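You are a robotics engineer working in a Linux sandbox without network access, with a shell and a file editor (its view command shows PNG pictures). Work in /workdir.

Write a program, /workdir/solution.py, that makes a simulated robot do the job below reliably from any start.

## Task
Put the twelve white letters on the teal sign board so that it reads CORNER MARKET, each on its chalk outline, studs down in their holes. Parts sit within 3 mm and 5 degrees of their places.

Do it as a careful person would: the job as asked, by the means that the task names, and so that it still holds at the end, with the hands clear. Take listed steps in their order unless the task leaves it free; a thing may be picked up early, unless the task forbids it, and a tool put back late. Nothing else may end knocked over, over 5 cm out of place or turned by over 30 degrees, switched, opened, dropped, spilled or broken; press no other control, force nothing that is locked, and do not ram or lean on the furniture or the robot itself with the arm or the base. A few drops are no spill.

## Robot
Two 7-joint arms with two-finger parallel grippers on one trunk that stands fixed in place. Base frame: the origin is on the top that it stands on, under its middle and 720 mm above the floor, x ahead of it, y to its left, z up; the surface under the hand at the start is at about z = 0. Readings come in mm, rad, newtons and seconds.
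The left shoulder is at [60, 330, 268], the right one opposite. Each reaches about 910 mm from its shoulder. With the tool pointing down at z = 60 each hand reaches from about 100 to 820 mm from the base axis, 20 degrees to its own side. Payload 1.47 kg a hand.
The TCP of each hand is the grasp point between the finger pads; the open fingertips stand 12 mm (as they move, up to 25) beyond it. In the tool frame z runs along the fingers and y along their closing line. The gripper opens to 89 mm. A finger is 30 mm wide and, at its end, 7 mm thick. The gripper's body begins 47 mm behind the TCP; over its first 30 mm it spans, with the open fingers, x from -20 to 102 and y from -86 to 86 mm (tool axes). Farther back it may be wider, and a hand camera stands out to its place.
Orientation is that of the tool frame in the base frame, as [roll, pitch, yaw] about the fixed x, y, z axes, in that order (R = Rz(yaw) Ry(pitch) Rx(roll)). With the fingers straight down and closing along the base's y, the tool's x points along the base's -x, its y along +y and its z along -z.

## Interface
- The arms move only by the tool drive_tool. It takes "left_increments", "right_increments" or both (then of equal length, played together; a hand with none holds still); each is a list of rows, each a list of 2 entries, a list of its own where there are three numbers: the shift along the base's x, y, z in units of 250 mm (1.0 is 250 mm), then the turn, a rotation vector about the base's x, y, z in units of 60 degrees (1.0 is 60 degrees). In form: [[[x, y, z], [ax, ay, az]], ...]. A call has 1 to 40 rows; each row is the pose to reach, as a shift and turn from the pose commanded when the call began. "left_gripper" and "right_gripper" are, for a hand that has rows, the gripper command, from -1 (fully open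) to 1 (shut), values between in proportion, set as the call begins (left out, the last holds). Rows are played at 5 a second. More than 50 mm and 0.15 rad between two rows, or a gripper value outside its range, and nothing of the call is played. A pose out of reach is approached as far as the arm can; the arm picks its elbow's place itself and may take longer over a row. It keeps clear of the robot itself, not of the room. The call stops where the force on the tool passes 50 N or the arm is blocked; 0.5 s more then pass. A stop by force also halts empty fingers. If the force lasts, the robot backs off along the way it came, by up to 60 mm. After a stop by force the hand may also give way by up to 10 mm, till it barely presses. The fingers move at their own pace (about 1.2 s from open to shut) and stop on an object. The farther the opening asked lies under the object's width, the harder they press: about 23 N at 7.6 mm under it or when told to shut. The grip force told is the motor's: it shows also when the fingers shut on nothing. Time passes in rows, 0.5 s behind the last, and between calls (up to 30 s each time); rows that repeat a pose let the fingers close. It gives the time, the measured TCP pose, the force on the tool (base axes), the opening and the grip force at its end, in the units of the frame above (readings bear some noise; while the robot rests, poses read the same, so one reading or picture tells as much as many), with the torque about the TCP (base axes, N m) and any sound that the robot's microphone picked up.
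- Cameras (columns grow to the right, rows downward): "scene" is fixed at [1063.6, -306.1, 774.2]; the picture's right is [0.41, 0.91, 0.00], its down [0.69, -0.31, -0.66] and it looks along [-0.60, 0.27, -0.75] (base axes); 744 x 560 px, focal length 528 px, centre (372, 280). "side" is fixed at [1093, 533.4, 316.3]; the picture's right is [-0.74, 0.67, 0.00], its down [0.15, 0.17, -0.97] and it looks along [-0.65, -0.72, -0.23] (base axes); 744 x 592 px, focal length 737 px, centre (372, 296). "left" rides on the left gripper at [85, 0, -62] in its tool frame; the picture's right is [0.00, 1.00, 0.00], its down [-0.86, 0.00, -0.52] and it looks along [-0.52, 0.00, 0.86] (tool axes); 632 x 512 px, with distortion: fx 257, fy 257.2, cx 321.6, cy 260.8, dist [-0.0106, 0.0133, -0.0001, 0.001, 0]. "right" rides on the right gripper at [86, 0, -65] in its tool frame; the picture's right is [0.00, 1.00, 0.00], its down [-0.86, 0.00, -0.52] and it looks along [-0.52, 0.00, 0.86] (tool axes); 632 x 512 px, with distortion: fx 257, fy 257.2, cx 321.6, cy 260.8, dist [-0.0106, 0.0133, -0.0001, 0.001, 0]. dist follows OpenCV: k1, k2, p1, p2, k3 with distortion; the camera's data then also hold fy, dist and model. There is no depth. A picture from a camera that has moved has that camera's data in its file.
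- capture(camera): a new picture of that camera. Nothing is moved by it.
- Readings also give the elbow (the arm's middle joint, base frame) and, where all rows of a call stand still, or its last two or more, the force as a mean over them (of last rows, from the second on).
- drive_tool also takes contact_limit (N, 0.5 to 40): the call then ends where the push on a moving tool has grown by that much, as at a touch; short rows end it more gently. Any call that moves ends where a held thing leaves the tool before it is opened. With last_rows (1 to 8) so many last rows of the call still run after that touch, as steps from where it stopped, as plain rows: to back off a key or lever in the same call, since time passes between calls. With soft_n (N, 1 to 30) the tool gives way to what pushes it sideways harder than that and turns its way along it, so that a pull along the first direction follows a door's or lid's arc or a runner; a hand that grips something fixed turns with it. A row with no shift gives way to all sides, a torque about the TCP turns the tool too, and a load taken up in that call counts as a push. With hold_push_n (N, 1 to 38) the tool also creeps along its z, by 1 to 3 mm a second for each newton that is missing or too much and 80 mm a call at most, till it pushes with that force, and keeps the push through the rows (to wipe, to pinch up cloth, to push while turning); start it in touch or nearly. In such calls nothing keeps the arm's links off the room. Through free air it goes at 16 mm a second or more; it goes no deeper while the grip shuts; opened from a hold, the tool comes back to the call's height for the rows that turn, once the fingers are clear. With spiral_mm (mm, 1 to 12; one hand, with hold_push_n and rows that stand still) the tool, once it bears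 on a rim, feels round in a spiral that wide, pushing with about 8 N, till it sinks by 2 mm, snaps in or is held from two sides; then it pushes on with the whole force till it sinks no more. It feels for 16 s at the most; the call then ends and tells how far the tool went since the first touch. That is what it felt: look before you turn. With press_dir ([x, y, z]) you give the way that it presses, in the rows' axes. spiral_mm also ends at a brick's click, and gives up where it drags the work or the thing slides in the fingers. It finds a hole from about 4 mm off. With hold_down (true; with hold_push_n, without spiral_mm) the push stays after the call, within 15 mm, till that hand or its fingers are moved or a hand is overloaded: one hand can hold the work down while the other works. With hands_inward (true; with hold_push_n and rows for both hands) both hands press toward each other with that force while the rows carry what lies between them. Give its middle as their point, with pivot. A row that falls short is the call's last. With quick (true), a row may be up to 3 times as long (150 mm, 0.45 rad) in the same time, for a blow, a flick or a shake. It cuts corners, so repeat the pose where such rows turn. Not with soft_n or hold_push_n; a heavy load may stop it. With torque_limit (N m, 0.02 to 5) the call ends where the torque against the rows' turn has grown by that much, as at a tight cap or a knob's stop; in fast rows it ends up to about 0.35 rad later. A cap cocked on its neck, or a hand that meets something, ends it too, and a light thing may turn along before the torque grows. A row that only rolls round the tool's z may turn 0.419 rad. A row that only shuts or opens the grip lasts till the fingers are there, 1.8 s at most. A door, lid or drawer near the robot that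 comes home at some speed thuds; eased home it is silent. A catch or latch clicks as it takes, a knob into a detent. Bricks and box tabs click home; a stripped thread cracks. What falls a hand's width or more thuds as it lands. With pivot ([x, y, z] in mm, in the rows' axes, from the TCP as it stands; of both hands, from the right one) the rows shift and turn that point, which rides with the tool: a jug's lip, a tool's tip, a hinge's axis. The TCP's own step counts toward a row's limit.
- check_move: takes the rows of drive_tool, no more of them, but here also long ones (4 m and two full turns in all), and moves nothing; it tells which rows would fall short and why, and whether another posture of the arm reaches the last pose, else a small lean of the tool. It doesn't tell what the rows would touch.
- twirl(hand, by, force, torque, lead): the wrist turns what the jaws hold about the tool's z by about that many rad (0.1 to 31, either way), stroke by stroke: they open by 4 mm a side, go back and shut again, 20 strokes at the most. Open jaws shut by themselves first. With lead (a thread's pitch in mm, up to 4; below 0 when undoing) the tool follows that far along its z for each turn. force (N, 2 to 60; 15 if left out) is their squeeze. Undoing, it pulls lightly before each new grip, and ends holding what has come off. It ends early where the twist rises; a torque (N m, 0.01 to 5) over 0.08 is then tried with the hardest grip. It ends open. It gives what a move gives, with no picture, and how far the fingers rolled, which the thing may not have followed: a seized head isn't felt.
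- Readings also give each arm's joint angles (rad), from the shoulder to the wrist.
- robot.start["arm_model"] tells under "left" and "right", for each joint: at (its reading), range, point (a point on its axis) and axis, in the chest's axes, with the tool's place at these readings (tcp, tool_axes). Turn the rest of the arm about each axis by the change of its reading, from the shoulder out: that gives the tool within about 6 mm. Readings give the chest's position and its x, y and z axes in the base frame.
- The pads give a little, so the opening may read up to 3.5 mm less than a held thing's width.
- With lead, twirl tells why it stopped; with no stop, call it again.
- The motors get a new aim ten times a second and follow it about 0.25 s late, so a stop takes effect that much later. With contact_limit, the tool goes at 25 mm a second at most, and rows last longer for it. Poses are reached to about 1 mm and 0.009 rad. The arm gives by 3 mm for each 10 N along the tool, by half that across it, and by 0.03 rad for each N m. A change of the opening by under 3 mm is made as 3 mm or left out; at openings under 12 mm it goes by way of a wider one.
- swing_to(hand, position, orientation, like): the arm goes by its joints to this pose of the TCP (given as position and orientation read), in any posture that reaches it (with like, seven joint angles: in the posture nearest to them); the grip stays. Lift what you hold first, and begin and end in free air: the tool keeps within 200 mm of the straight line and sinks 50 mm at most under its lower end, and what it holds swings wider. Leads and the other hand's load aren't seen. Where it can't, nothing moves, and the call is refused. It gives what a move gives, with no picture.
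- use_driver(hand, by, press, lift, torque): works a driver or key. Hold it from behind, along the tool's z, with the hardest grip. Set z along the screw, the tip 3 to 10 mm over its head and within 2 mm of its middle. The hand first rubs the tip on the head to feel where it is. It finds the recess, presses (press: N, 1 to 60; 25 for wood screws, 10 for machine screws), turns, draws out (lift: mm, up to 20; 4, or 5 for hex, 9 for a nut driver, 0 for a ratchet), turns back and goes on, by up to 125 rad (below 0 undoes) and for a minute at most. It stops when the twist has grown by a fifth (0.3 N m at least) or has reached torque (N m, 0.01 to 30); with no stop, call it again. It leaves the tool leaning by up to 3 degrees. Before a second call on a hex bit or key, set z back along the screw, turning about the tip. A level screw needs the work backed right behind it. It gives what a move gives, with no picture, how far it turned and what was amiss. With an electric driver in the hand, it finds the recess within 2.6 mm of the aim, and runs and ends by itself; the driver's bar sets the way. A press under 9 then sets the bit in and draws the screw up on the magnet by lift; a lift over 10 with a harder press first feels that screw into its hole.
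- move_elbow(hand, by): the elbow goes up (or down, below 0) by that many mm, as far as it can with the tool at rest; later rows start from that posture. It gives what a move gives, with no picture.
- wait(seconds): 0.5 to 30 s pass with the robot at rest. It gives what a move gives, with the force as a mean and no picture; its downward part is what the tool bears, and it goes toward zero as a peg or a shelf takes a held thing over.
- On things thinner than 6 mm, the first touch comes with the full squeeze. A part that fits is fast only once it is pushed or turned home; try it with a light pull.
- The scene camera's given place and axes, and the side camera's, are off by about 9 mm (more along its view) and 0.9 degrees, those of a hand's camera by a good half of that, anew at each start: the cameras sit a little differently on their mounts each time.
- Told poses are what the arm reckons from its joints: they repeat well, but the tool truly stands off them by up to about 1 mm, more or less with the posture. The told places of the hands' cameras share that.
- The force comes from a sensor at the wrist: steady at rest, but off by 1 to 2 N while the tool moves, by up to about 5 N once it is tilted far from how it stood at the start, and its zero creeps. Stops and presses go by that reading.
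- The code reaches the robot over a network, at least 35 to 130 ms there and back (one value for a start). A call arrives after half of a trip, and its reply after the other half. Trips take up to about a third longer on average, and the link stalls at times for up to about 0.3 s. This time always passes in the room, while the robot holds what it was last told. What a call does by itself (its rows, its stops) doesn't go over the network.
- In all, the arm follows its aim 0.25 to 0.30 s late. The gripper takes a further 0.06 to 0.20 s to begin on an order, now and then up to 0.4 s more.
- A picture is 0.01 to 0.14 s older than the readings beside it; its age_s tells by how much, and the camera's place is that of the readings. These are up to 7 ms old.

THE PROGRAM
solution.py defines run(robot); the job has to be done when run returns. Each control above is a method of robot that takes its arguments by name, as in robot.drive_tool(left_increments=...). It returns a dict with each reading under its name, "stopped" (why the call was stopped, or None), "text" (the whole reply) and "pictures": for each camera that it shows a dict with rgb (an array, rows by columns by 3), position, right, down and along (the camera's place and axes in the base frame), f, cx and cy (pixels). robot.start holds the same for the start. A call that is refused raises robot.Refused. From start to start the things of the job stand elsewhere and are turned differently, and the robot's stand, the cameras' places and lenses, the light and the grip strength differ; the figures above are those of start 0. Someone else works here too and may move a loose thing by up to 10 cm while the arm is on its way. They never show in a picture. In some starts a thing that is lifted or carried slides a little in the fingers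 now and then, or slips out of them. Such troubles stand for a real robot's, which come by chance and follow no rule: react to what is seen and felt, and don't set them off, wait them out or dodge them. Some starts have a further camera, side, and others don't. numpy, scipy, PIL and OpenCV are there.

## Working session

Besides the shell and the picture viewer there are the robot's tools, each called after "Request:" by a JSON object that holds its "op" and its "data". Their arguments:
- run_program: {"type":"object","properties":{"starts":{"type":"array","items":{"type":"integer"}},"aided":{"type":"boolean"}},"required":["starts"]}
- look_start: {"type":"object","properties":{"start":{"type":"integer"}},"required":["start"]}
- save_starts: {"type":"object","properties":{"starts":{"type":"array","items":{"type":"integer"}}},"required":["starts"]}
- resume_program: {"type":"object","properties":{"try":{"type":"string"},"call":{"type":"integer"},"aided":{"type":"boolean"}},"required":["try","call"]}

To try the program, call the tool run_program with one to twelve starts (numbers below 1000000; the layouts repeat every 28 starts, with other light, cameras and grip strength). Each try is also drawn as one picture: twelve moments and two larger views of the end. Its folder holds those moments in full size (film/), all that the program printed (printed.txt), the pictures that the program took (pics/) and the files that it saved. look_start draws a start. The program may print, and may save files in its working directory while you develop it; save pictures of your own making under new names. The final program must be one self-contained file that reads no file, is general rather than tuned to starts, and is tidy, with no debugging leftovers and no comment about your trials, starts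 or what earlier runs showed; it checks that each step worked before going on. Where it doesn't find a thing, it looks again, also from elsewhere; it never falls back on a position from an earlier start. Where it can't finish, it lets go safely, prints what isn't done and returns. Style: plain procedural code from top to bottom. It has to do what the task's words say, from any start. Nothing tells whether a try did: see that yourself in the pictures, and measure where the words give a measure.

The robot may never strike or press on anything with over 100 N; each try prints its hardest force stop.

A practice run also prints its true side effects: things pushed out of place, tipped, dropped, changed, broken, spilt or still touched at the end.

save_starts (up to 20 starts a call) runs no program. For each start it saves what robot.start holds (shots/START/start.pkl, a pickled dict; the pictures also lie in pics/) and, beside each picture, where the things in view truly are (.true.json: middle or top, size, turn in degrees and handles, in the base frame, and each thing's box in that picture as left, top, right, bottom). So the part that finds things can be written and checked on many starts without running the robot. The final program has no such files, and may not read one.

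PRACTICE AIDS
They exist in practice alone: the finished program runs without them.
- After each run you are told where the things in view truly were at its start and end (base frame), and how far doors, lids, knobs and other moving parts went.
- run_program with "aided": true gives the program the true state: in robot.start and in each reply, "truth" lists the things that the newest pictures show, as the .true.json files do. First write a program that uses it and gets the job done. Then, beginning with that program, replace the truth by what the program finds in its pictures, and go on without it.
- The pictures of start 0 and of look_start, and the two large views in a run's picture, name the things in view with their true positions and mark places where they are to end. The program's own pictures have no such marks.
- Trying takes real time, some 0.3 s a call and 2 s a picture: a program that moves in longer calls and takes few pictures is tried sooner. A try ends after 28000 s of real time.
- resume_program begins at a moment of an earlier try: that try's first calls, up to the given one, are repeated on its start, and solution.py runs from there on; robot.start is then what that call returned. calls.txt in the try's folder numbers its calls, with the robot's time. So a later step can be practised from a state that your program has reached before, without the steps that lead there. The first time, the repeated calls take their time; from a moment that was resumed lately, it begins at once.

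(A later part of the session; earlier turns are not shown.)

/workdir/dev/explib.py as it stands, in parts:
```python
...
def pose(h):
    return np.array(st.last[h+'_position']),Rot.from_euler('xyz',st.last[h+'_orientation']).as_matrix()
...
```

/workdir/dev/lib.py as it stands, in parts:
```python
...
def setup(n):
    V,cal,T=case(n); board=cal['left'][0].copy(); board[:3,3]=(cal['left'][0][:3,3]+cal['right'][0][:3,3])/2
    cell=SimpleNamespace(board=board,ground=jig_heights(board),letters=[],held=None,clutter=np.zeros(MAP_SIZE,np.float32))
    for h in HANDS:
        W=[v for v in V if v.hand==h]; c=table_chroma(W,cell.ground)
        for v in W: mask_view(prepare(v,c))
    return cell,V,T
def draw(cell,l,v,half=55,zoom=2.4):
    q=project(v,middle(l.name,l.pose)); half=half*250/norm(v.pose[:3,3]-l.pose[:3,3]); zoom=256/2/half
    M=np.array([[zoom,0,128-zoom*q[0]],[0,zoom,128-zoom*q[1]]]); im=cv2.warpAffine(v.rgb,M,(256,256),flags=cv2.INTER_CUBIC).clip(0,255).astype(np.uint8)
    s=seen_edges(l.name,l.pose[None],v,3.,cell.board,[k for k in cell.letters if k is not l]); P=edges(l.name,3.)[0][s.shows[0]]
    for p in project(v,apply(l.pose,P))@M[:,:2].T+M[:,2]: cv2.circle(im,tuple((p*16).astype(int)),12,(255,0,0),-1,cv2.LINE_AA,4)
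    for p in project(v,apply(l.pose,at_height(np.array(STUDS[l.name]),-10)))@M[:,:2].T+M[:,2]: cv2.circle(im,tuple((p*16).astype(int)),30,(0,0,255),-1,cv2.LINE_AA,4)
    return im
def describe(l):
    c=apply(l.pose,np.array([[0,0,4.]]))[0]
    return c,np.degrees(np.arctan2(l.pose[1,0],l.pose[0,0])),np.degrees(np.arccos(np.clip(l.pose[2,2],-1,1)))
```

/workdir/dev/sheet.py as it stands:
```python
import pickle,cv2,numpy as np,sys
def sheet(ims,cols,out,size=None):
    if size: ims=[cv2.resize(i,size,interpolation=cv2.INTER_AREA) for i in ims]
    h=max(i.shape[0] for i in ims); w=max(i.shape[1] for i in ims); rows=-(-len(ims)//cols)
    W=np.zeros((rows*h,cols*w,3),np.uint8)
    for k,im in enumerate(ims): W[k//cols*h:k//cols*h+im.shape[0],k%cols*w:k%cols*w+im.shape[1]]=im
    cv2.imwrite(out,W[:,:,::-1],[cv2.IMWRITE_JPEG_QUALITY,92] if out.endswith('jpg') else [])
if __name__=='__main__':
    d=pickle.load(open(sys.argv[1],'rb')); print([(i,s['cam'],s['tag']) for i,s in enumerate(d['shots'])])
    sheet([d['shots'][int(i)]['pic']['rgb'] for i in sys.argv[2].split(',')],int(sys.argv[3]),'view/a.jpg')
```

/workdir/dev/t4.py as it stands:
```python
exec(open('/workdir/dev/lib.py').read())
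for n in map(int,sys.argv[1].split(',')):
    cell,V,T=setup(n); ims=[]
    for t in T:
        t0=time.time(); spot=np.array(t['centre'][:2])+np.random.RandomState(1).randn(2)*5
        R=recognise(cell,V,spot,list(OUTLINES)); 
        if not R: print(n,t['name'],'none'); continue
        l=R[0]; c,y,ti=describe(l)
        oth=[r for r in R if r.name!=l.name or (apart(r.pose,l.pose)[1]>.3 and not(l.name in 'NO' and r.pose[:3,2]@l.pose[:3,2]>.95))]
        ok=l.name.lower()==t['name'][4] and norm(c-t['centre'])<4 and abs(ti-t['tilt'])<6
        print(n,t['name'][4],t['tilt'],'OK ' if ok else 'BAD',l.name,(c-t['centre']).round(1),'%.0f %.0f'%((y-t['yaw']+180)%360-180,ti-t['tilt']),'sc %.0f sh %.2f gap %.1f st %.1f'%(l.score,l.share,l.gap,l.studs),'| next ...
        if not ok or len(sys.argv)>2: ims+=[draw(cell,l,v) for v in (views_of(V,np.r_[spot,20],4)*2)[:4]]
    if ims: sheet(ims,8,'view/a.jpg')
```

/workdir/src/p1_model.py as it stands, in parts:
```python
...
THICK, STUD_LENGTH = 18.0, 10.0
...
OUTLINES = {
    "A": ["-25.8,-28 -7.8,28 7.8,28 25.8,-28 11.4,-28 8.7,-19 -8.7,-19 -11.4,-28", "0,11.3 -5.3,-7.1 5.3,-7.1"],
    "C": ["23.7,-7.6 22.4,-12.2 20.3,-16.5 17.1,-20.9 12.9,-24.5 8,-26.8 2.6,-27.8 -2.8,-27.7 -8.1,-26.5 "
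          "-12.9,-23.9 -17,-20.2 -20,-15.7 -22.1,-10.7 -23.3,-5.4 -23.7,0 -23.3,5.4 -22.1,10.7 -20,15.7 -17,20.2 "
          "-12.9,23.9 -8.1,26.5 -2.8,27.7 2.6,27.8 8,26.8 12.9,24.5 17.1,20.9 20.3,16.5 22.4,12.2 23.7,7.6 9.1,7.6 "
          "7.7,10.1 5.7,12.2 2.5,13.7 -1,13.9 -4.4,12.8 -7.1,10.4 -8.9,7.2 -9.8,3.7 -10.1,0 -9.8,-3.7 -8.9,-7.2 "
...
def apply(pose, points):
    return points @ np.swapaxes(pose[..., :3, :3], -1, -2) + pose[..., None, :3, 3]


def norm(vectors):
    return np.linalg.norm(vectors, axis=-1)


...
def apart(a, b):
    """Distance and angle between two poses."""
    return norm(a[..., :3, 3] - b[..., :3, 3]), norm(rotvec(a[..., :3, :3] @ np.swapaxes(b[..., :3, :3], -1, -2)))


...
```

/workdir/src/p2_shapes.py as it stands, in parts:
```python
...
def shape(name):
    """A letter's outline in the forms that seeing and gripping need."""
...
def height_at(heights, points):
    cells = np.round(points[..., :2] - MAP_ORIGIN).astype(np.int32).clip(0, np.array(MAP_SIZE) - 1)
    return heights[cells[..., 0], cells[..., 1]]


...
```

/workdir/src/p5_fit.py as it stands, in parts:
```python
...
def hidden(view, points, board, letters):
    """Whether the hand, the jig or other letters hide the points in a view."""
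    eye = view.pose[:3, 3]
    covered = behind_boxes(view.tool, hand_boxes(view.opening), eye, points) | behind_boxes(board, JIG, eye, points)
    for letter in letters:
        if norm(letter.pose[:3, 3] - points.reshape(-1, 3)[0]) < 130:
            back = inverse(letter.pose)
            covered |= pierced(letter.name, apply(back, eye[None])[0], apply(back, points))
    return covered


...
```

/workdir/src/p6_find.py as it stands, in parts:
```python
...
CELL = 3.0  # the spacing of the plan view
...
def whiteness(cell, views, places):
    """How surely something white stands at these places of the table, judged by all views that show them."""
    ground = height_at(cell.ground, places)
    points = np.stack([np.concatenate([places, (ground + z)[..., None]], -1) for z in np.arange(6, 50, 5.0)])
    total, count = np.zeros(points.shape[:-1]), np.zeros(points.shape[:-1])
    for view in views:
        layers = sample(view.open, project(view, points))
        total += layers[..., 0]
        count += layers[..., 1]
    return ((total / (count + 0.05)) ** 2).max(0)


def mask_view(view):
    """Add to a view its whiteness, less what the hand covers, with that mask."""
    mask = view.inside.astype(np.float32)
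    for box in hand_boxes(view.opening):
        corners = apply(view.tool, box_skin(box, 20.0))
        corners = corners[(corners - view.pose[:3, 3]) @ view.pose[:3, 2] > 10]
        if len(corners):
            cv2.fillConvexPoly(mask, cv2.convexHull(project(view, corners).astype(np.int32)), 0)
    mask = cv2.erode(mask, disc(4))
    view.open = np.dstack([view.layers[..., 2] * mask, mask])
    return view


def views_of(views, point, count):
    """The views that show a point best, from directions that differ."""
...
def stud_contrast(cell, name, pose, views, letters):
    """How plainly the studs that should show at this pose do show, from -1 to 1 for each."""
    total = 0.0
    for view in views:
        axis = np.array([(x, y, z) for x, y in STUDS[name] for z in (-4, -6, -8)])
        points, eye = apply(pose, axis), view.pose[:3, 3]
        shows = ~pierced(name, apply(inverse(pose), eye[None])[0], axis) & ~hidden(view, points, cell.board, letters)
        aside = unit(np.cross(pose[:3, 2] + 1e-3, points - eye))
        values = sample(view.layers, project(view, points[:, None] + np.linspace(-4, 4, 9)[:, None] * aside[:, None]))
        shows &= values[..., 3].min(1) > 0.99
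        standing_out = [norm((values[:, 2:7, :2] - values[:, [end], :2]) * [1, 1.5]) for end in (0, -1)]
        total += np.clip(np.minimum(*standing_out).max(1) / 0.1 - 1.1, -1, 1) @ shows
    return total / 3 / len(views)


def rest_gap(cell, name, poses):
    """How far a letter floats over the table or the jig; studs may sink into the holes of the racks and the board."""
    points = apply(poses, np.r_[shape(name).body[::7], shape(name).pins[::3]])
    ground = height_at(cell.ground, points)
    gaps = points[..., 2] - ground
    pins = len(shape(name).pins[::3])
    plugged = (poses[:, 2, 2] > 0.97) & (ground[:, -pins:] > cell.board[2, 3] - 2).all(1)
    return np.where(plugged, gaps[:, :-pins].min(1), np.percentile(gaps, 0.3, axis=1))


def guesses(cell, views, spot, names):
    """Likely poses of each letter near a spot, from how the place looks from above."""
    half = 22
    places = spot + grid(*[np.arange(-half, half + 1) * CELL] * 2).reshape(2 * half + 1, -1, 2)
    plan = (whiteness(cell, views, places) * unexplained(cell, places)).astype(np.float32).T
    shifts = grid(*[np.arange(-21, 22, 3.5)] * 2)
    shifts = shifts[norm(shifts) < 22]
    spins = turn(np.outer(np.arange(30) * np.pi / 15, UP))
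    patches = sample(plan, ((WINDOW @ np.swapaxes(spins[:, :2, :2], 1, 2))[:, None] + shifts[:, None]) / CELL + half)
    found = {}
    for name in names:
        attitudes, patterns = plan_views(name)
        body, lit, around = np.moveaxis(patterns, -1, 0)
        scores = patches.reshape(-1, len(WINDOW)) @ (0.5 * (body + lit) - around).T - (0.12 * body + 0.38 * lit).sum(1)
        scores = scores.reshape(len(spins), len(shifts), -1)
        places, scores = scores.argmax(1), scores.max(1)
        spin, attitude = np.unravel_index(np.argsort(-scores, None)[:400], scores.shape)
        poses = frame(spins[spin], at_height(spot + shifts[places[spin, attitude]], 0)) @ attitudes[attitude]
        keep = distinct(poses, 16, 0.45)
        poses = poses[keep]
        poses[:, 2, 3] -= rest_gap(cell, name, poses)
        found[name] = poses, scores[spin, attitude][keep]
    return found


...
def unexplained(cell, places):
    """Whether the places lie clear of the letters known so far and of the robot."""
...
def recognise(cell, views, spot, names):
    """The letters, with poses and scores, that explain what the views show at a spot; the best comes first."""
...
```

View /workdir/view/a.jpg

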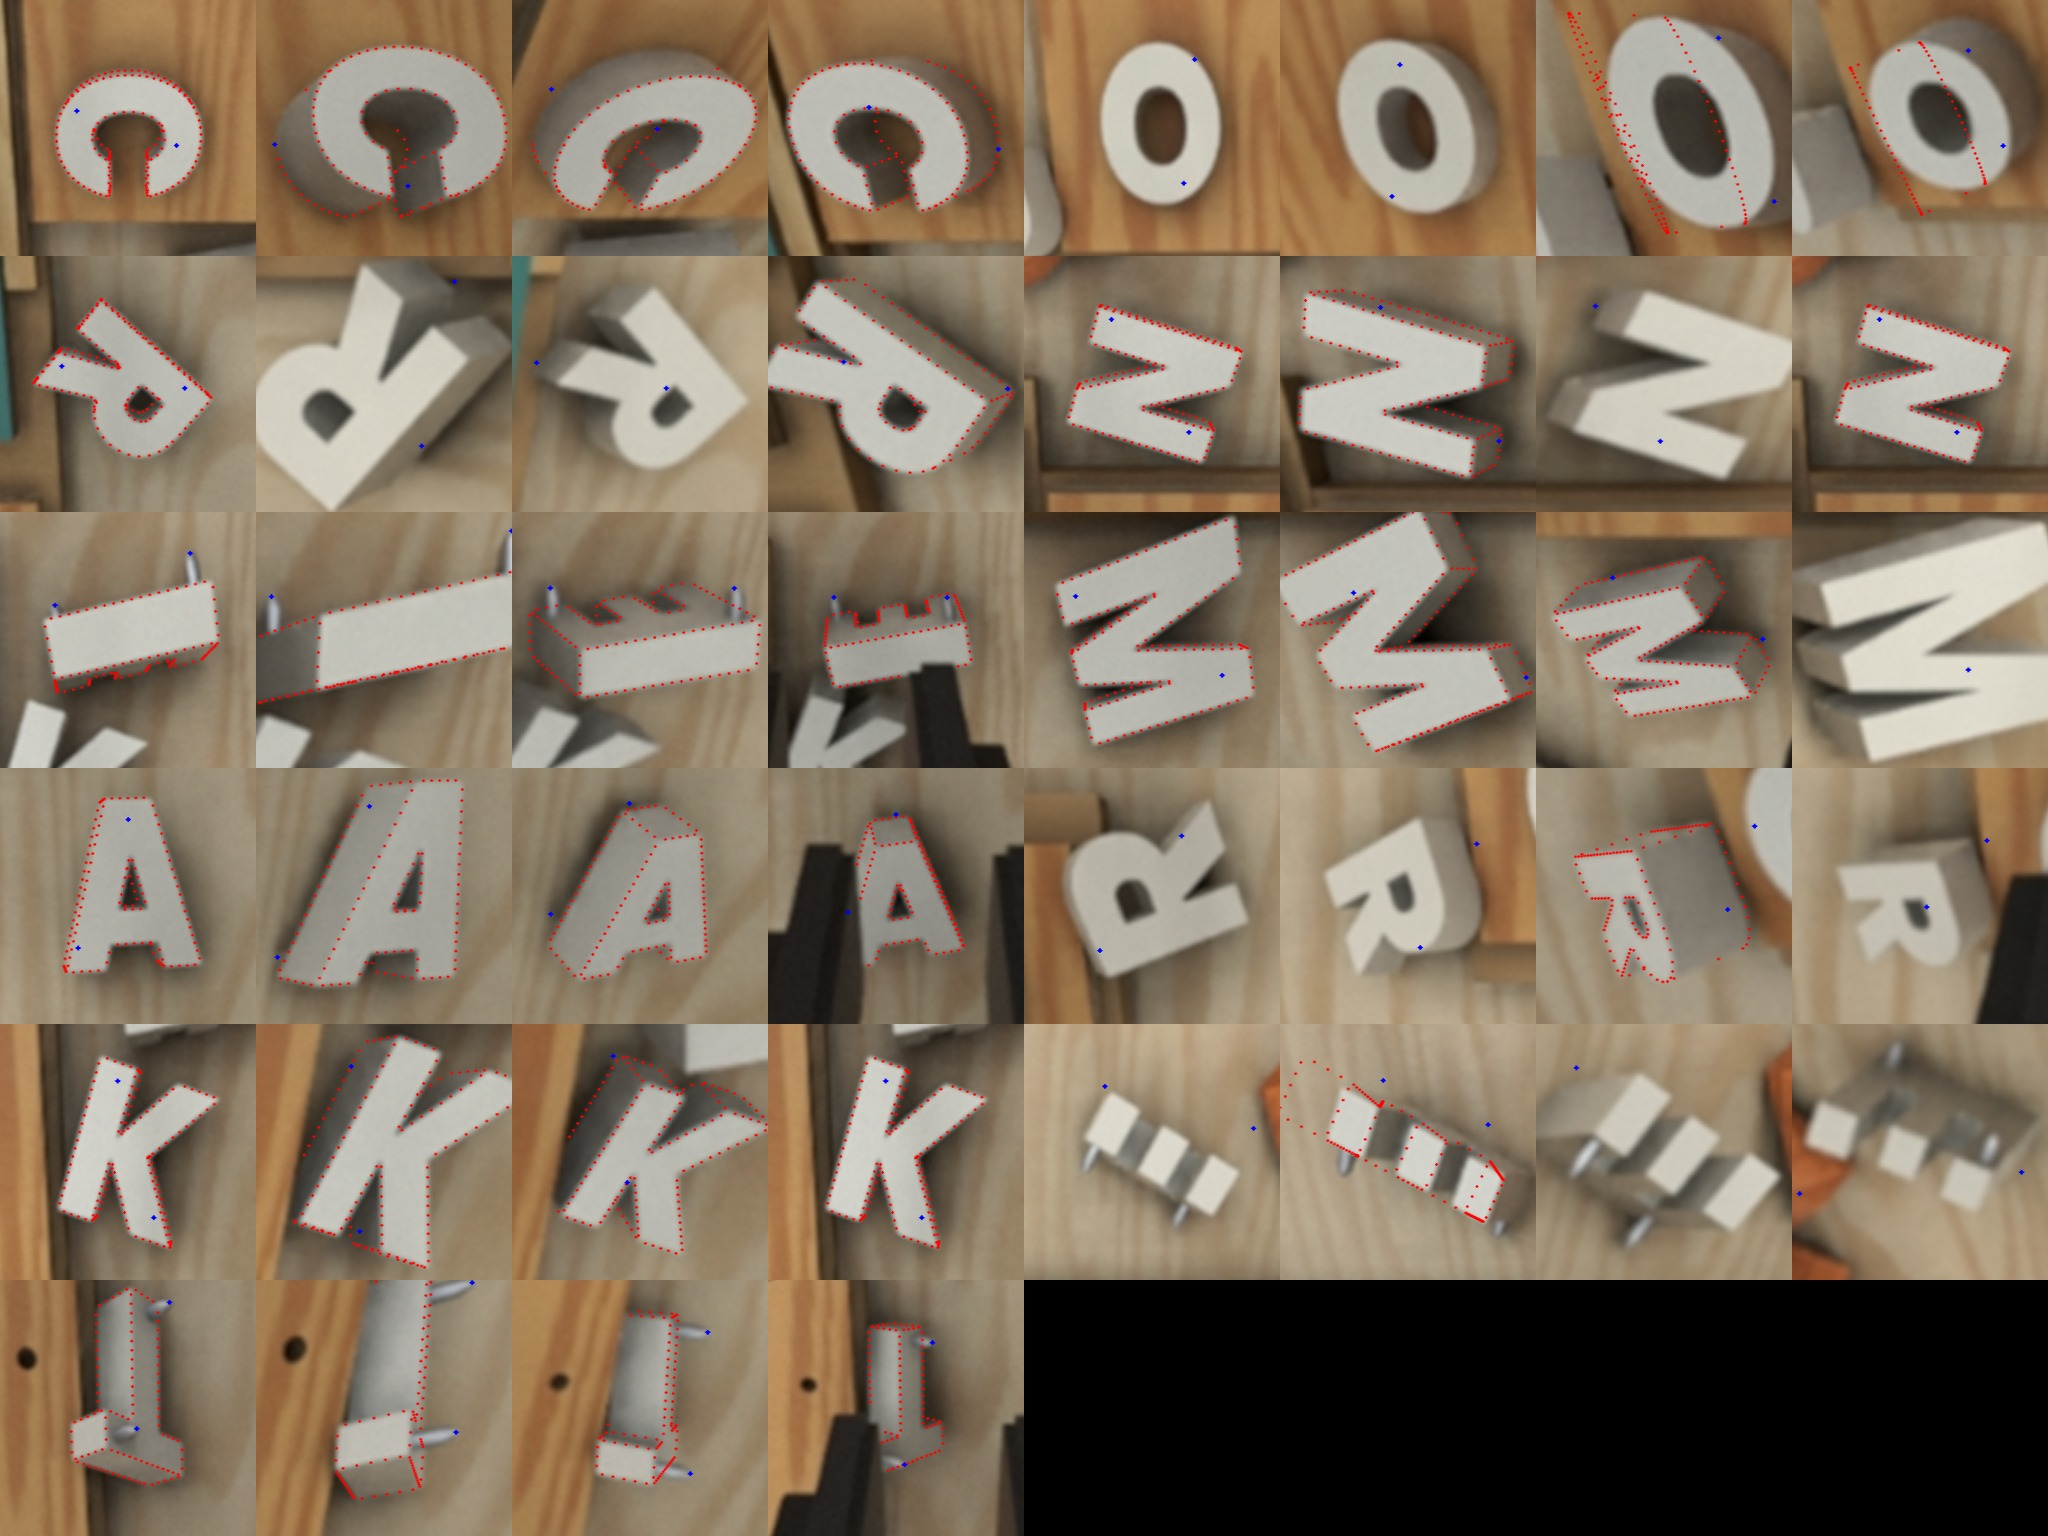

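```bash
cd /workdir; sed -i 's/behind_boxes(view.tool, hand_boxes(view.opening), eye, points)/behind_boxes(view.tool, hand_boxes(view.opening)[:11], eye, points)/' src/p5_fit.py; sed -i 's/for box in hand_boxes(view.opening):/for box in hand_boxes(view.opening)[:11]:/' src/p6_find.py; python3 dev/t4.py 32,1,5,24
```

```text
32 c 0 OK  C [-0.5 -0.7 -0.4] -0 0 sc 134 sh 0.70 gap -0.9 st 0.0 | next ('C', 120) ('C', 85) 1.4s
32 o 0 BAD O [-1.  -2.6 15.3] -38 46 sc -33 sh 0.19 gap -0.4 st -0.2 | next ('O', -42) 0.8s
32 r 4 OK  R [-0.6 -1.   0.3] -1 1 sc 153 sh 0.69 gap 0.2 st 0.1 | next ('R', 2) ('R', -6) 0.8s
32 n 0 OK  N [-0.6 -1.   0.3] 180 1 sc 134 sh 0.65 gap 0.5 st 0.0 | next ('N', 19) ('N', 18) 0.7s
32 e 90 OK  E [-1.5 -0.5 -0.7] -100 -1 sc 145 sh 0.68 gap -0.8 st 1.8 | next ('E', 108) ('E', 68) 0.8s
32 r 0 OK  R [ 0.1 -0.8  1. ] 0 1 sc 114 sh 0.61 gap 0.9 st 0.0 | next ('R', 3) ('R', -8) 0.8s
32 m 15 OK  M [-0.5 -0.9 -0.7] 0 -1 sc 177 sh 0.66 gap -0.2 st -0.0 | next ('M', 160) ('M', 31) 0.8s
32 a 14 OK  A [-0.6 -0.4  0.1] -1 -1 sc 133 sh 0.69 gap -0.3 st -0.0 | next ('A', 113) ('A', -65) 0.9s
32 r 29 OK  R [ 0.3 -0.2  0.2] -0 -0 sc 96 sh 0.59 gap 0.5 st 0.0 | next ('R', -23) ('R', -29) 0.8s
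32 k 3 OK  K [-1.1  0.2  0. ] 0 0 sc 158 sh 0.73 gap -0.4 st -0.1 | next ('K', 136) ('K', -19) 0.7s
32 e 90 OK  E [ 0.4 -1.3  0. ] -98 -0 sc 93 sh 0.45 gap -0.2 st 1.9 | next ('E', 61) ('E', 50) 0.9s
32 t 129 OK  T [-0.5 -0.8 -0. ] 0 -1 sc 93 sh 0.55 gap -2.9 st 1.9 | next ('T', 24) ('T', -33) 0.8s
1 c 0 OK  C [ 0.5 -0.7  0.1] 0 1 sc 104 sh 0.58 gap 0.2 st 0.0 | next ('C', 88) ('C', 64) 0.9s
1 o 180 OK  O [-0.  -0.4  1.3] 1 -1 sc 81 sh 0.51 gap 1.5 st 1.7 | next ('O', 31) ('O', 30) 0.8s
1 r 19 OK  R [ 0.5  0.3 -1.2] -0 -1 sc 142 sh 0.71 gap -0.4 st 0.1 | next ('R', -9) ('R', -18) 0.7s
1 n 0 OK  N [ 0.4 -0.9  0.1] -180 1 sc 97 sh 0.56 gap 0.4 st 0.0 | next ('N', 23) ('N', 22) 0.8s
1 e 22 OK  E [ 0.8 -0.  -0.7] 0 -0 sc 160 sh 0.72 gap -0.5 st 0.1 | next ('E', 143) ('E', 40) 0.6s
1 r 19 OK  R [-0.1  0.   0.7] 0 -1 sc 96 sh 0.58 gap 1.5 st -0.1 | next ('R', -12) ('R', -34) 0.7s
1 m 21 OK  M [ 0.  -0.9 -1. ] -0 1 sc 145 sh 0.58 gap 1.0 st 0.1 | next ('M', 137) ('M', 1) 0.6s
1 a 14 OK  A [ 0.  -1.  -1.1] -0 1 sc 103 sh 0.61 gap -0.8 st 0.0 | next ('A', 88) ('A', -69) 0.8s
1 r 0 OK  R [-0.1 -0.5  0.5] 0 0 sc 131 sh 0.67 gap 1.0 st 0.0 | next ('R', -23) ('R', -27) 0.8s
1 k 18 OK  K [ 0.2 -1.5 -1.2] -1 -1 sc 191 sh 0.76 gap -0.8 st 0.1 | next ('K', 134) ('K', -34) 0.8s
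1 e 180 OK  E [ 0.3 -1.  -1.1] -0 -1 sc 109 sh 0.52 gap -1.0 st 1.8 | next ('E', 35) ('E', 12) 0.8s
1 t 17 OK  T [ 0.4  0.2 -0.3] -0 -1 sc 61 sh 0.51 gap 0.3 st -0.0 | next ('T', 52) ('T', -11) 0.8s
5 c 0 OK  C [ 0.2 -1.   0.3] -0 1 sc 54 sh 0.44 gap -0.8 st 0.0 | next ('C', 40) ('C', 24) 0.8s
5 cut o letter none
5 r 0 OK  R [ 0.8 -1.9  0.4] -0 0 sc 141 sh 0.70 gap 0.3 st 0.0 | next ('R', -12) ('R', -26) 0.7s
5 n 27 OK  N [ 0.5 -2.2 -0. ] -0 1 sc 59 sh 0.43 gap 0.0 st 0.2 | next ('N', -8) ('N', -9) 0.8s
5 e 90 OK  E [ 1.3 -2.1 -0. ] 140 -0 sc 123 sh 0.57 gap -0.2 st 1.2 | next ('E', 72) ('E', 58) 0.8s
5 r 29 OK  R [-0.5 -1.6  1.1] -1 -0 sc 108 sh 0.61 gap 0.9 st 0.1 | next ('R', -13) ('R', -28) 0.8s
5 m 15 OK  M [ 1.  -0.6 -0. ] 0 -0 sc 228 sh 0.75 gap 0.2 st -0.2 | next ('M', 214) ('M', 74) 0.6s
5 a 14 OK  A [ 0.7 -0.9 -0.8] -1 -0 sc 149 sh 0.75 gap -0.4 st -0.1 | next ('A', 131) ('A', -92) 0.8s
5 r 0 OK  R [ 0.9 -1.  -0.5] -1 1 sc 126 sh 0.67 gap -0.7 st -0.1 | next ('R', -21) ('R', -29) 0.8s
5 k 18 OK  K [ 1.  -1.5 -0.1] -0 -1 sc 75 sh 0.48 gap -1.0 st -0.1 | next ('K', 64) ('K', -27) 0.6s
5 e 90 OK  E [ 0.5 -0.9  0.2] 77 1 sc 54 sh 0.39 gap -0.0 st 1.8 | next ('T', 32) ('T', 28) 0.8s
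5 t 0 OK  T [ 1.1 -1.6  0.2] -0 1 sc 64 sh 0.50 gap -0.8 st 0.0 | next ('T', 55) ('T', 6) 0.7s
24 c 0 OK  C [-0.1 -0.1 -1.1] 0 0 sc 103 sh 0.62 gap -0.9 st 0.0 | next ('C', 85) ('C', 59) 0.8s
24 o 0 OK  O [-0.3 -0.4 -1. ] -180 1 sc 127 sh 0.68 gap -0.6 st 0.0 | next ('O', 98) ('O', 97) 0.8s
24 r 38 OK  R [-0.1  0.3 -1. ] 0 -0 sc 169 sh 0.77 gap -2.0 st -0.0 | next ('R', 42) ('R', 24) 0.7s
24 n 0 OK  N [-0.3  0.  -1.4] -0 1 sc 92 sh 0.64 gap -1.8 st 0.0 | next ('N', 22) 0.7s
24 e 90 OK  E [ 0.7  0.5 -1.3] -92 -0 sc 126 sh 0.61 gap -1.0 st 1.5 | next ('E', 69) ('E', 57) 0.7s
24 r 169 OK  R [-1.1 -0.1 -1.7] -0 -0 sc 78 sh 0.50 gap -1.0 st 1.4 | next ('R', -29) ('R', -29) 0.6s
24 m 0 OK  M [-0.3  0.2 -2. ] -0 1 sc 110 sh 0.60 gap -2.2 st 0.0 | next ('M', 94) ('M', -1) 0.7s
24 a 90 OK  A [ 0.5 -0.  -1.4] -0 -0 sc 134 sh 0.61 gap -1.2 st 2.0 | next ('A', 98) ('A', -57) 0.7s
24 r 0 OK  R [ 0.1 -0.5 -0.4] 0 1 sc 116 sh 0.63 gap -0.4 st 0.0 | next ('R', 9) ('R', -7) 0.7s
24 k 20 OK  K [ 0.2  0.2 -1.4] -0 -1 sc 174 sh 0.70 gap -0.8 st 0.0 | next ('K', 143) ('K', -19) 0.4s
24 e 22 OK  E [0.2 1.  0.4] 0 -0 sc 110 sh 0.62 gap 1.6 st -0.1 | next ('E', 73) ('E', 4) 0.4s
24 t 173 BAD T [ 0.   0.1 -1.4] 1 -6 sc 89 sh 0.49 gap -2.4 st 1.4 | next ('T', 34) ('T', 32) 0.6s
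```

```bash
cd /workdir; python3 - <<'E'
s=open('src/p6_find.py').read()
s=s.replace('''        standing_out = [norm((values[:, 2:7, :2] - values[:, [end], :2]) * [1, 1.5]) for end in (0, -1)]
        total += np.clip(np.minimum(*standing_out).max(1) / 0.1 - 1.1, -1, 1) @ shows
''','''        colours = (values[..., :2] - values[:, :1, :2]) * [1, 1.5]
        blends = colours[:, None, -1:] * np.linspace(0, 1, 12)[:, None]
        total += np.clip(norm(colours[:, 2:7, None] - blends).min(2).max(1) / 0.06 - 1.3, -1, 1) @ shows
''')
a=s.index('def rest_gap'); b=s.index('def guesses')
s=s[:a]+'''def rest_gap(cell, name, poses, sink=STUD_LENGTH):
    """How far a letter floats over the table or the jig; studs may sink into the racks and the board, which have holes."""
    body, pins = (apply(poses, points) for points in (shape(name).body[::7], shape(name).pins[::3]))
    under = height_at(cell.ground, pins)
    gaps = np.c_[body[..., 2] - height_at(cell.ground, body), pins[..., 2] - under + sink * (under > cell.board[2, 3] - 2)]
    return np.percentile(gaps, 0.3, axis=1)


'''+s[b:]
s=s.replace("poses[:, 2, 3] -= rest_gap(cell, name, poses)","poses[:, 2, 3] -= rest_gap(cell, name, poses, 0.7 * STUD_LENGTH)")
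open('src/p6_find.py','w').write(s)
E
cat > dev/t5.py <<'E'
exec(open('/workdir/dev/lib.py').read())
ims=[]
for n in (5,12,32,24):
    cell,V,T=setup(n)
    places=np.stack(np.meshgrid(np.arange(-20,920,CELL),np.arange(-400,400,CELL),indexing='ij'),-1)
    t0=time.time(); W=whiteness(cell,V,places)*unexplained(cell,places); print(time.time()-t0)
    ims.append(np.repeat(cv2.resize((W*255).astype(np.uint8),None,fx=2,fy=2)[...,None],3,2))
sheet(ims,4,'view/a.jpg')
cell,V,T=setup(5); spot=np.array([213,-142.]); vs=views_of(V,np.r_[spot,20],4); print(len(vs))
g=guesses(cell,vs,spot,list(OUTLINES)); print({k:v[1][:2] for k,v in g.items()})
E
python3 dev/t5.py
```

```text
0.7839620113372803
0.7877964973449707
0.7740974426269531
0.8120317459106445
4
{'A': array([68.86, 68.06], dtype=float32), 'C': array([77.16, 76.92], dtype=float32), 'E': array([70.39, 70.2 ], dtype=float32), 'K': array([65.97, 65.42], dtype=float32), 'M': array([76.04, 75.7 ], dtype=float32), 'N': array([76.65, 76.32], dtype=float32), 'O': array([81.26, 81.22], dtype=float32), 'R': array([74.39, 74.14], dtype=float32), 'T': array([51.36, 51.27], dtype=float32)}
```

View /workdir/view/a.jpg

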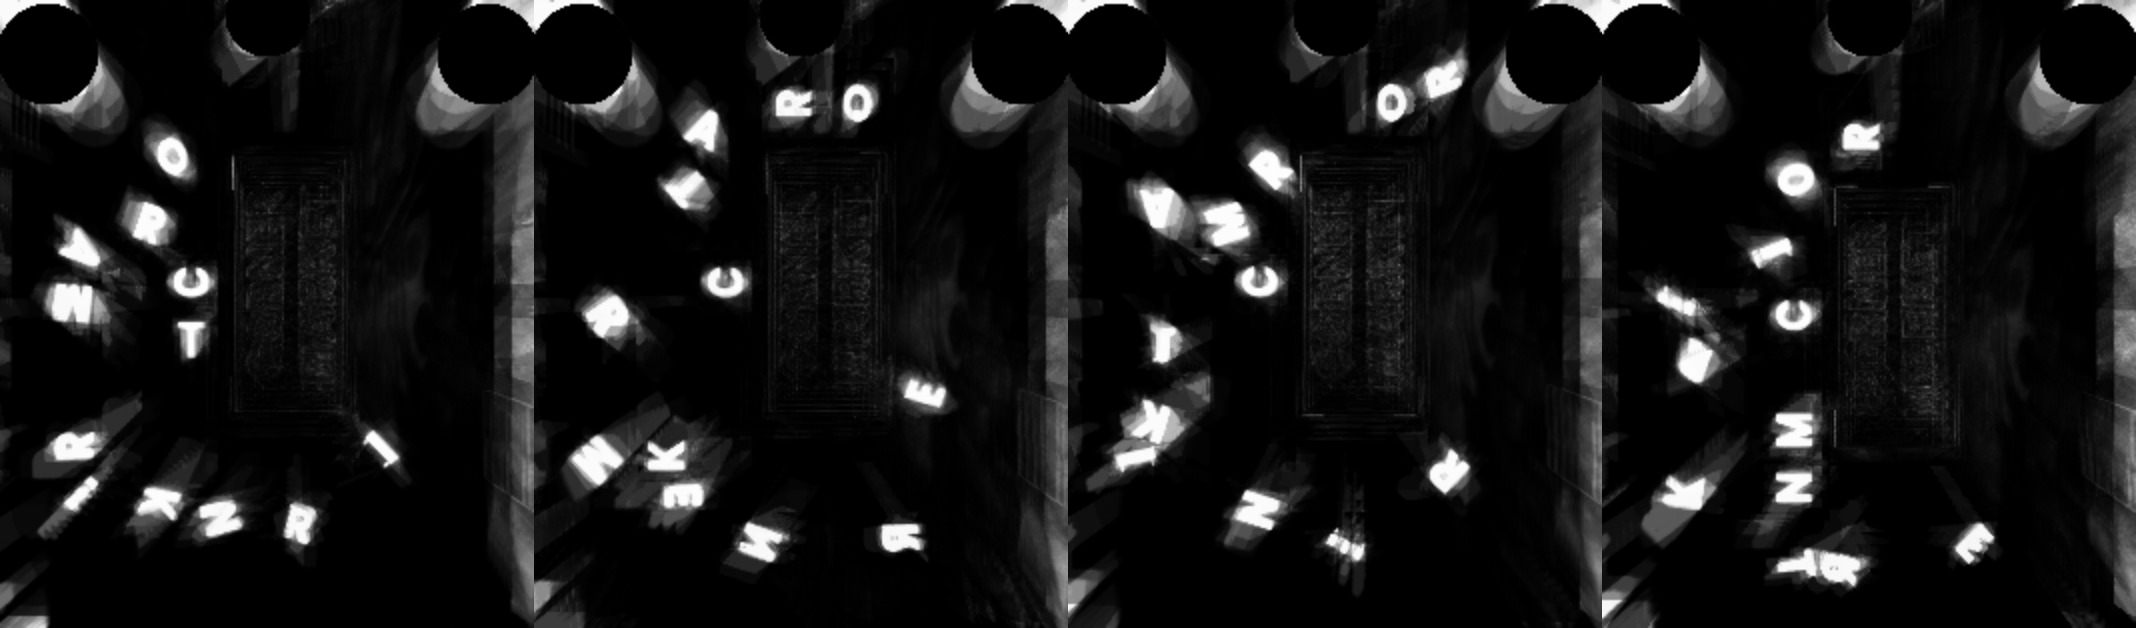

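```bash
cd /workdir; sed -i 's/return ((total \/ (count + 0.05)) \*\* 2).max(0)/return ((total \/ (count + 0.05)) ** 5).max(0)/' src/p6_find.py; cat > dev/t4.py <<'E'
exec(open('/workdir/dev/lib.py').read())
def one(n):
    cell,V,T=setup(n); ims=[]; out=[]; st=[]
    for k,t in enumerate(T):
        t0=time.time(); spot=np.array(t['centre'][:2])+np.random.RandomState(k+n).randn(2)*6
        R=recognise(cell,V,spot,list(OUTLINES)); 
        if not R: out.append(f"{n} {t['name']} {t['centre']} none"); continue
        l=R[0]; c,y,ti=describe(l)
        oth=[r for r in R if r.name!=l.name or (apart(r.pose,l.pose)[1]>.3 and not(l.name in 'NO' and r.pose[:3,2]@l.pose[:3,2]>.95))]
        ok=l.name.lower()==t['name'][4] and norm(c-t['centre'])<4 and abs(ti-t['tilt'])<7 and (ti>60 or abs((y-t['yaw']+90)%180-90)<5)
        margin=l.score-(oth[0].score if oth else 0); st.append((ok,l.score,l.share,margin))
        if not ok or margin<15 or l.score<50:
            out.append(' '.join(map(str,(n,t['name'][4],t['centre'],t['tilt'],'OK ' if ok else 'BAD',l.name,(c-t['centre']).round(1),'%.0f %.0f'%((y-t['yaw']+180)%360-180,ti-t['tilt']),'sc %.0f sh %.2f gap %.1f st %.1f'%(l.score,l.share,l.gap,l.studs),'| next',*[(r.name,round(r.score)) for r in oth[:2]],'%.1fs'%(time.time()-t0)))))
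        if not ok: ims+=[draw(cell,l,v) for v in (views_of(V,np.r_[spot,20],4)*2)[:4]]
    return out,ims,st
from multiprocessing import Pool
cv2.setNumThreads(1)
ims=[];st=[]
for o,i,s in Pool(2).imap(one,[int(a) for a in sys.argv[1].split(',')] if len(sys.argv)>1 else [1,5,11,12,14,19,22,24,25,26,32]):
    ims+=i; st+=s
    for x in o: print(x)
st=np.array(st); print(st[:,0].sum(),len(st),np.percentile(st[st[:,0]>0],[0,5,50],axis=0))
if ims: sheet(ims[:40],8,'view/a.jpg')
E
export OPENBLAS_NUM_THREADS=1; time python3 dev/t4.py
```

```text
5 m [435.0, -290.0, 14.0] 15 OK  M [ 1.  -0.6 -0. ] 0 -0 sc 227 sh 0.75 gap 0.3 st -0.3 | next ('M', 215) ('M', 71) 0.6s
5 e [652.0, 169.0, 16.0] 90 BAD E [ 2.2 -2.4  0.2] 90 9 sc 26 sh 0.34 gap -1.7 st 1.3 | next ('E', -5) ('N', -35) 0.8s
12 e [722.0, -176.0, 13.0] 22 BAD M [ 4.2  1.3 27.3] 6 47 sc 2 sh 0.28 gap 5.0 st -0.8 | next ('R', -3) ('R', -13) 0.8s
12 t [259.0, -170.0, 12.0] 17 OK  T [0.5 0.5 1.2] 0 -2 sc 45 sh 0.44 gap 2.1 st -0.0 | next ('T', 33) ('T', -16) 0.8s
14 a [186.0, -184.0, 12.0] 14 OK  A [-0.6 -0.1 -0.1] 0 -1 sc 110 sh 0.60 gap -0.0 st -0.1 | next ('A', 96) ('A', -63) 0.8s
19 e [794.0, -31.0, 17.0] 173 BAD E [-0.3  3.1  6. ] 1 -20 sc 46 sh 0.40 gap -1.8 st 0.4 | next ('E', 42) ('E', 34) 0.9s
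19 m [322.0, -211.0, 14.0] 12 OK  M [-0.3  0.3 -0.9] 0 -0 sc 138 sh 0.65 gap -8.4 st 0.0 | next ('M', 126) ('M', -15) 0.9s
19 a [401.0, -201.0, 30.0] 0 OK  A [-0.3 -0.2 -0.2] -0 0 sc 98 sh 0.62 gap -0.1 st 0.0 | next ('A', 84) ('A', -60) 0.8s
24 r [834.0, -45.0, 18.0] 169 OK  R [-0.3 -0.2  0.3] -1 -1 sc 45 sh 0.38 gap 0.8 st 1.3 | next ('R', -26) ('R', -42) 0.8s
24 m [623.0, -113.0, 30.0] 0 OK  M [-0.6  0.2  0.7] -0 2 sc 103 sh 0.54 gap -0.2 st 0.0 | next ('M', 96) ('M', 96) 0.8s
25 t [448.0, -297.0, 12.0] 17 OK  T [-0.8  0.2 -1. ] 0 -1 sc 132 sh 0.75 gap -0.4 st -0.4 | next ('T', 122) ('T', 15) 0.7s
26 a [311.0, -104.0, 12.0] 14 BAD A [ 1.2 -2.  -3.5] -1 -0 sc 62 sh 0.47 gap -1.9 st -0.1 | next ('A', 39) ('A', -65) 0.9s
128.0 132 [[  1.    45.38   0.38   6.67]
 [  1.    62.98   0.47  14.57]
 [  1.   116.72   0.63  42.04]]
real	0m57.003s
user	1m42.415s
sys	0m2.633s
```

```bash
cd /workdir; cat > dev/t5.py <<'E'
exec(open('/workdir/dev/lib.py').read())
ims=[]
for n,spot in ((5,(435,-290)),(24,(623,-113)),(26,(311,-104)),(12,(722,-176)),(19,(794,-31))):
    cell,V,T=setup(n); spot=np.array(spot,float)
    R=recognise(cell,V,spot,list(OUTLINES))
    for l in R[:4]: print(n,l.name,*[np.round(x,1) for x in (*describe(l),l.score,l.share*100,l.gap,l.studs)])
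    vs=views_of(V,np.r_[spot,20],4); print([(v.hand,v.tag) for v in vs])
    for l in R[:2]: ims+=[draw(cell,l,v) for v in (vs*2)[:4]]
sheet(ims,8,'view/a.jpg')
E
python3 dev/t5.py
```

```text
5 M [ 436.  -290.6   13.9] -95.1 14.7 197.9 73.3 0.2 -0.2
5 M [ 434.1 -292.3   23.6] 84.9 165.3 185.7 73.4 0.8 -1.0
5 M [ 436.  -290.5   14. ] 85.0 14.8 56.8 40.9 0.3 -0.3
5 M [ 434.1 -292.2   23.7] -95.0 165.2 45.0 40.9 1.2 -1.1
[('right', 'survey'), ('right', 'survey'), ('right', 'survey'), ('right', 'survey')]
24 M [ 622.7 -112.9   28. ] 179.9 0.6 110.4 60.1 -2.2 0.0
24 M [ 622.8 -112.9   38. ] -0.1 179.5 91.8 60.1 -2.2 -1.2
24 M [ 622.7 -112.8   28.1] 0.1 0.6 -0.9 33.4 -2.2 0.0
24 M [ 622.8 -112.9   38.1] -179.9 179.3 -22.0 33.4 -2.2 -1.4
[('right', 'survey'), ('right', 'survey'), ('left', 'survey'), ('right', 'survey')]
26 A [ 312.2 -106.1    8.5] 51.4 13.8 61.6 47.1 -1.9 -0.1
26 A [ 314.3 -105.    18.2] -128.6 166.2 39.3 47.1 -1.3 -1.6
26 A [ 311.8 -105.1    9.3] -129.7 13.2 -64.1 11.3 -4.1 0.2
26 A [ 313.9 -104.3   19. ] 50.1 166.7 -79.2 11.7 2.9 -1.3
[('left', 'cal'), ('right', 'cal'), ('right', 'survey'), ('right', 'survey')]
12 E [ 723.1 -177.9   12.1] 0.1 20.9 86.5 59.6 -9.0 0.0
12 E [ 720.  -179.4   21.5] 0.2 159.2 55.1 55.8 -8.9 -1.0
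12 E [ 722.5 -177.9   12.3] 179.7 20.1 -14.0 35.0 -10.3 0.1
[('right', 'survey'), ('right', 'survey'), ('left', 'survey'), ('right', 'survey')]
19 E [793.7 -27.9  23. ] -4.5 153.5 46.2 39.9 -1.8 0.4
19 E [793.6 -28.2  19.5] -4.6 18.6 27.1 37.3 0.0 -0.2
19 E [793.3 -31.3  29. ] -4.6 161.4 23.9 36.8 7.1 0.2
19 E [793.3 -32.7  14.3] -4.5 26.7 6.7 38.7 -7.5 -0.2
[('right', 'survey'), ('left', 'survey'), ('left', 'survey'), ('right', 'survey')]
```

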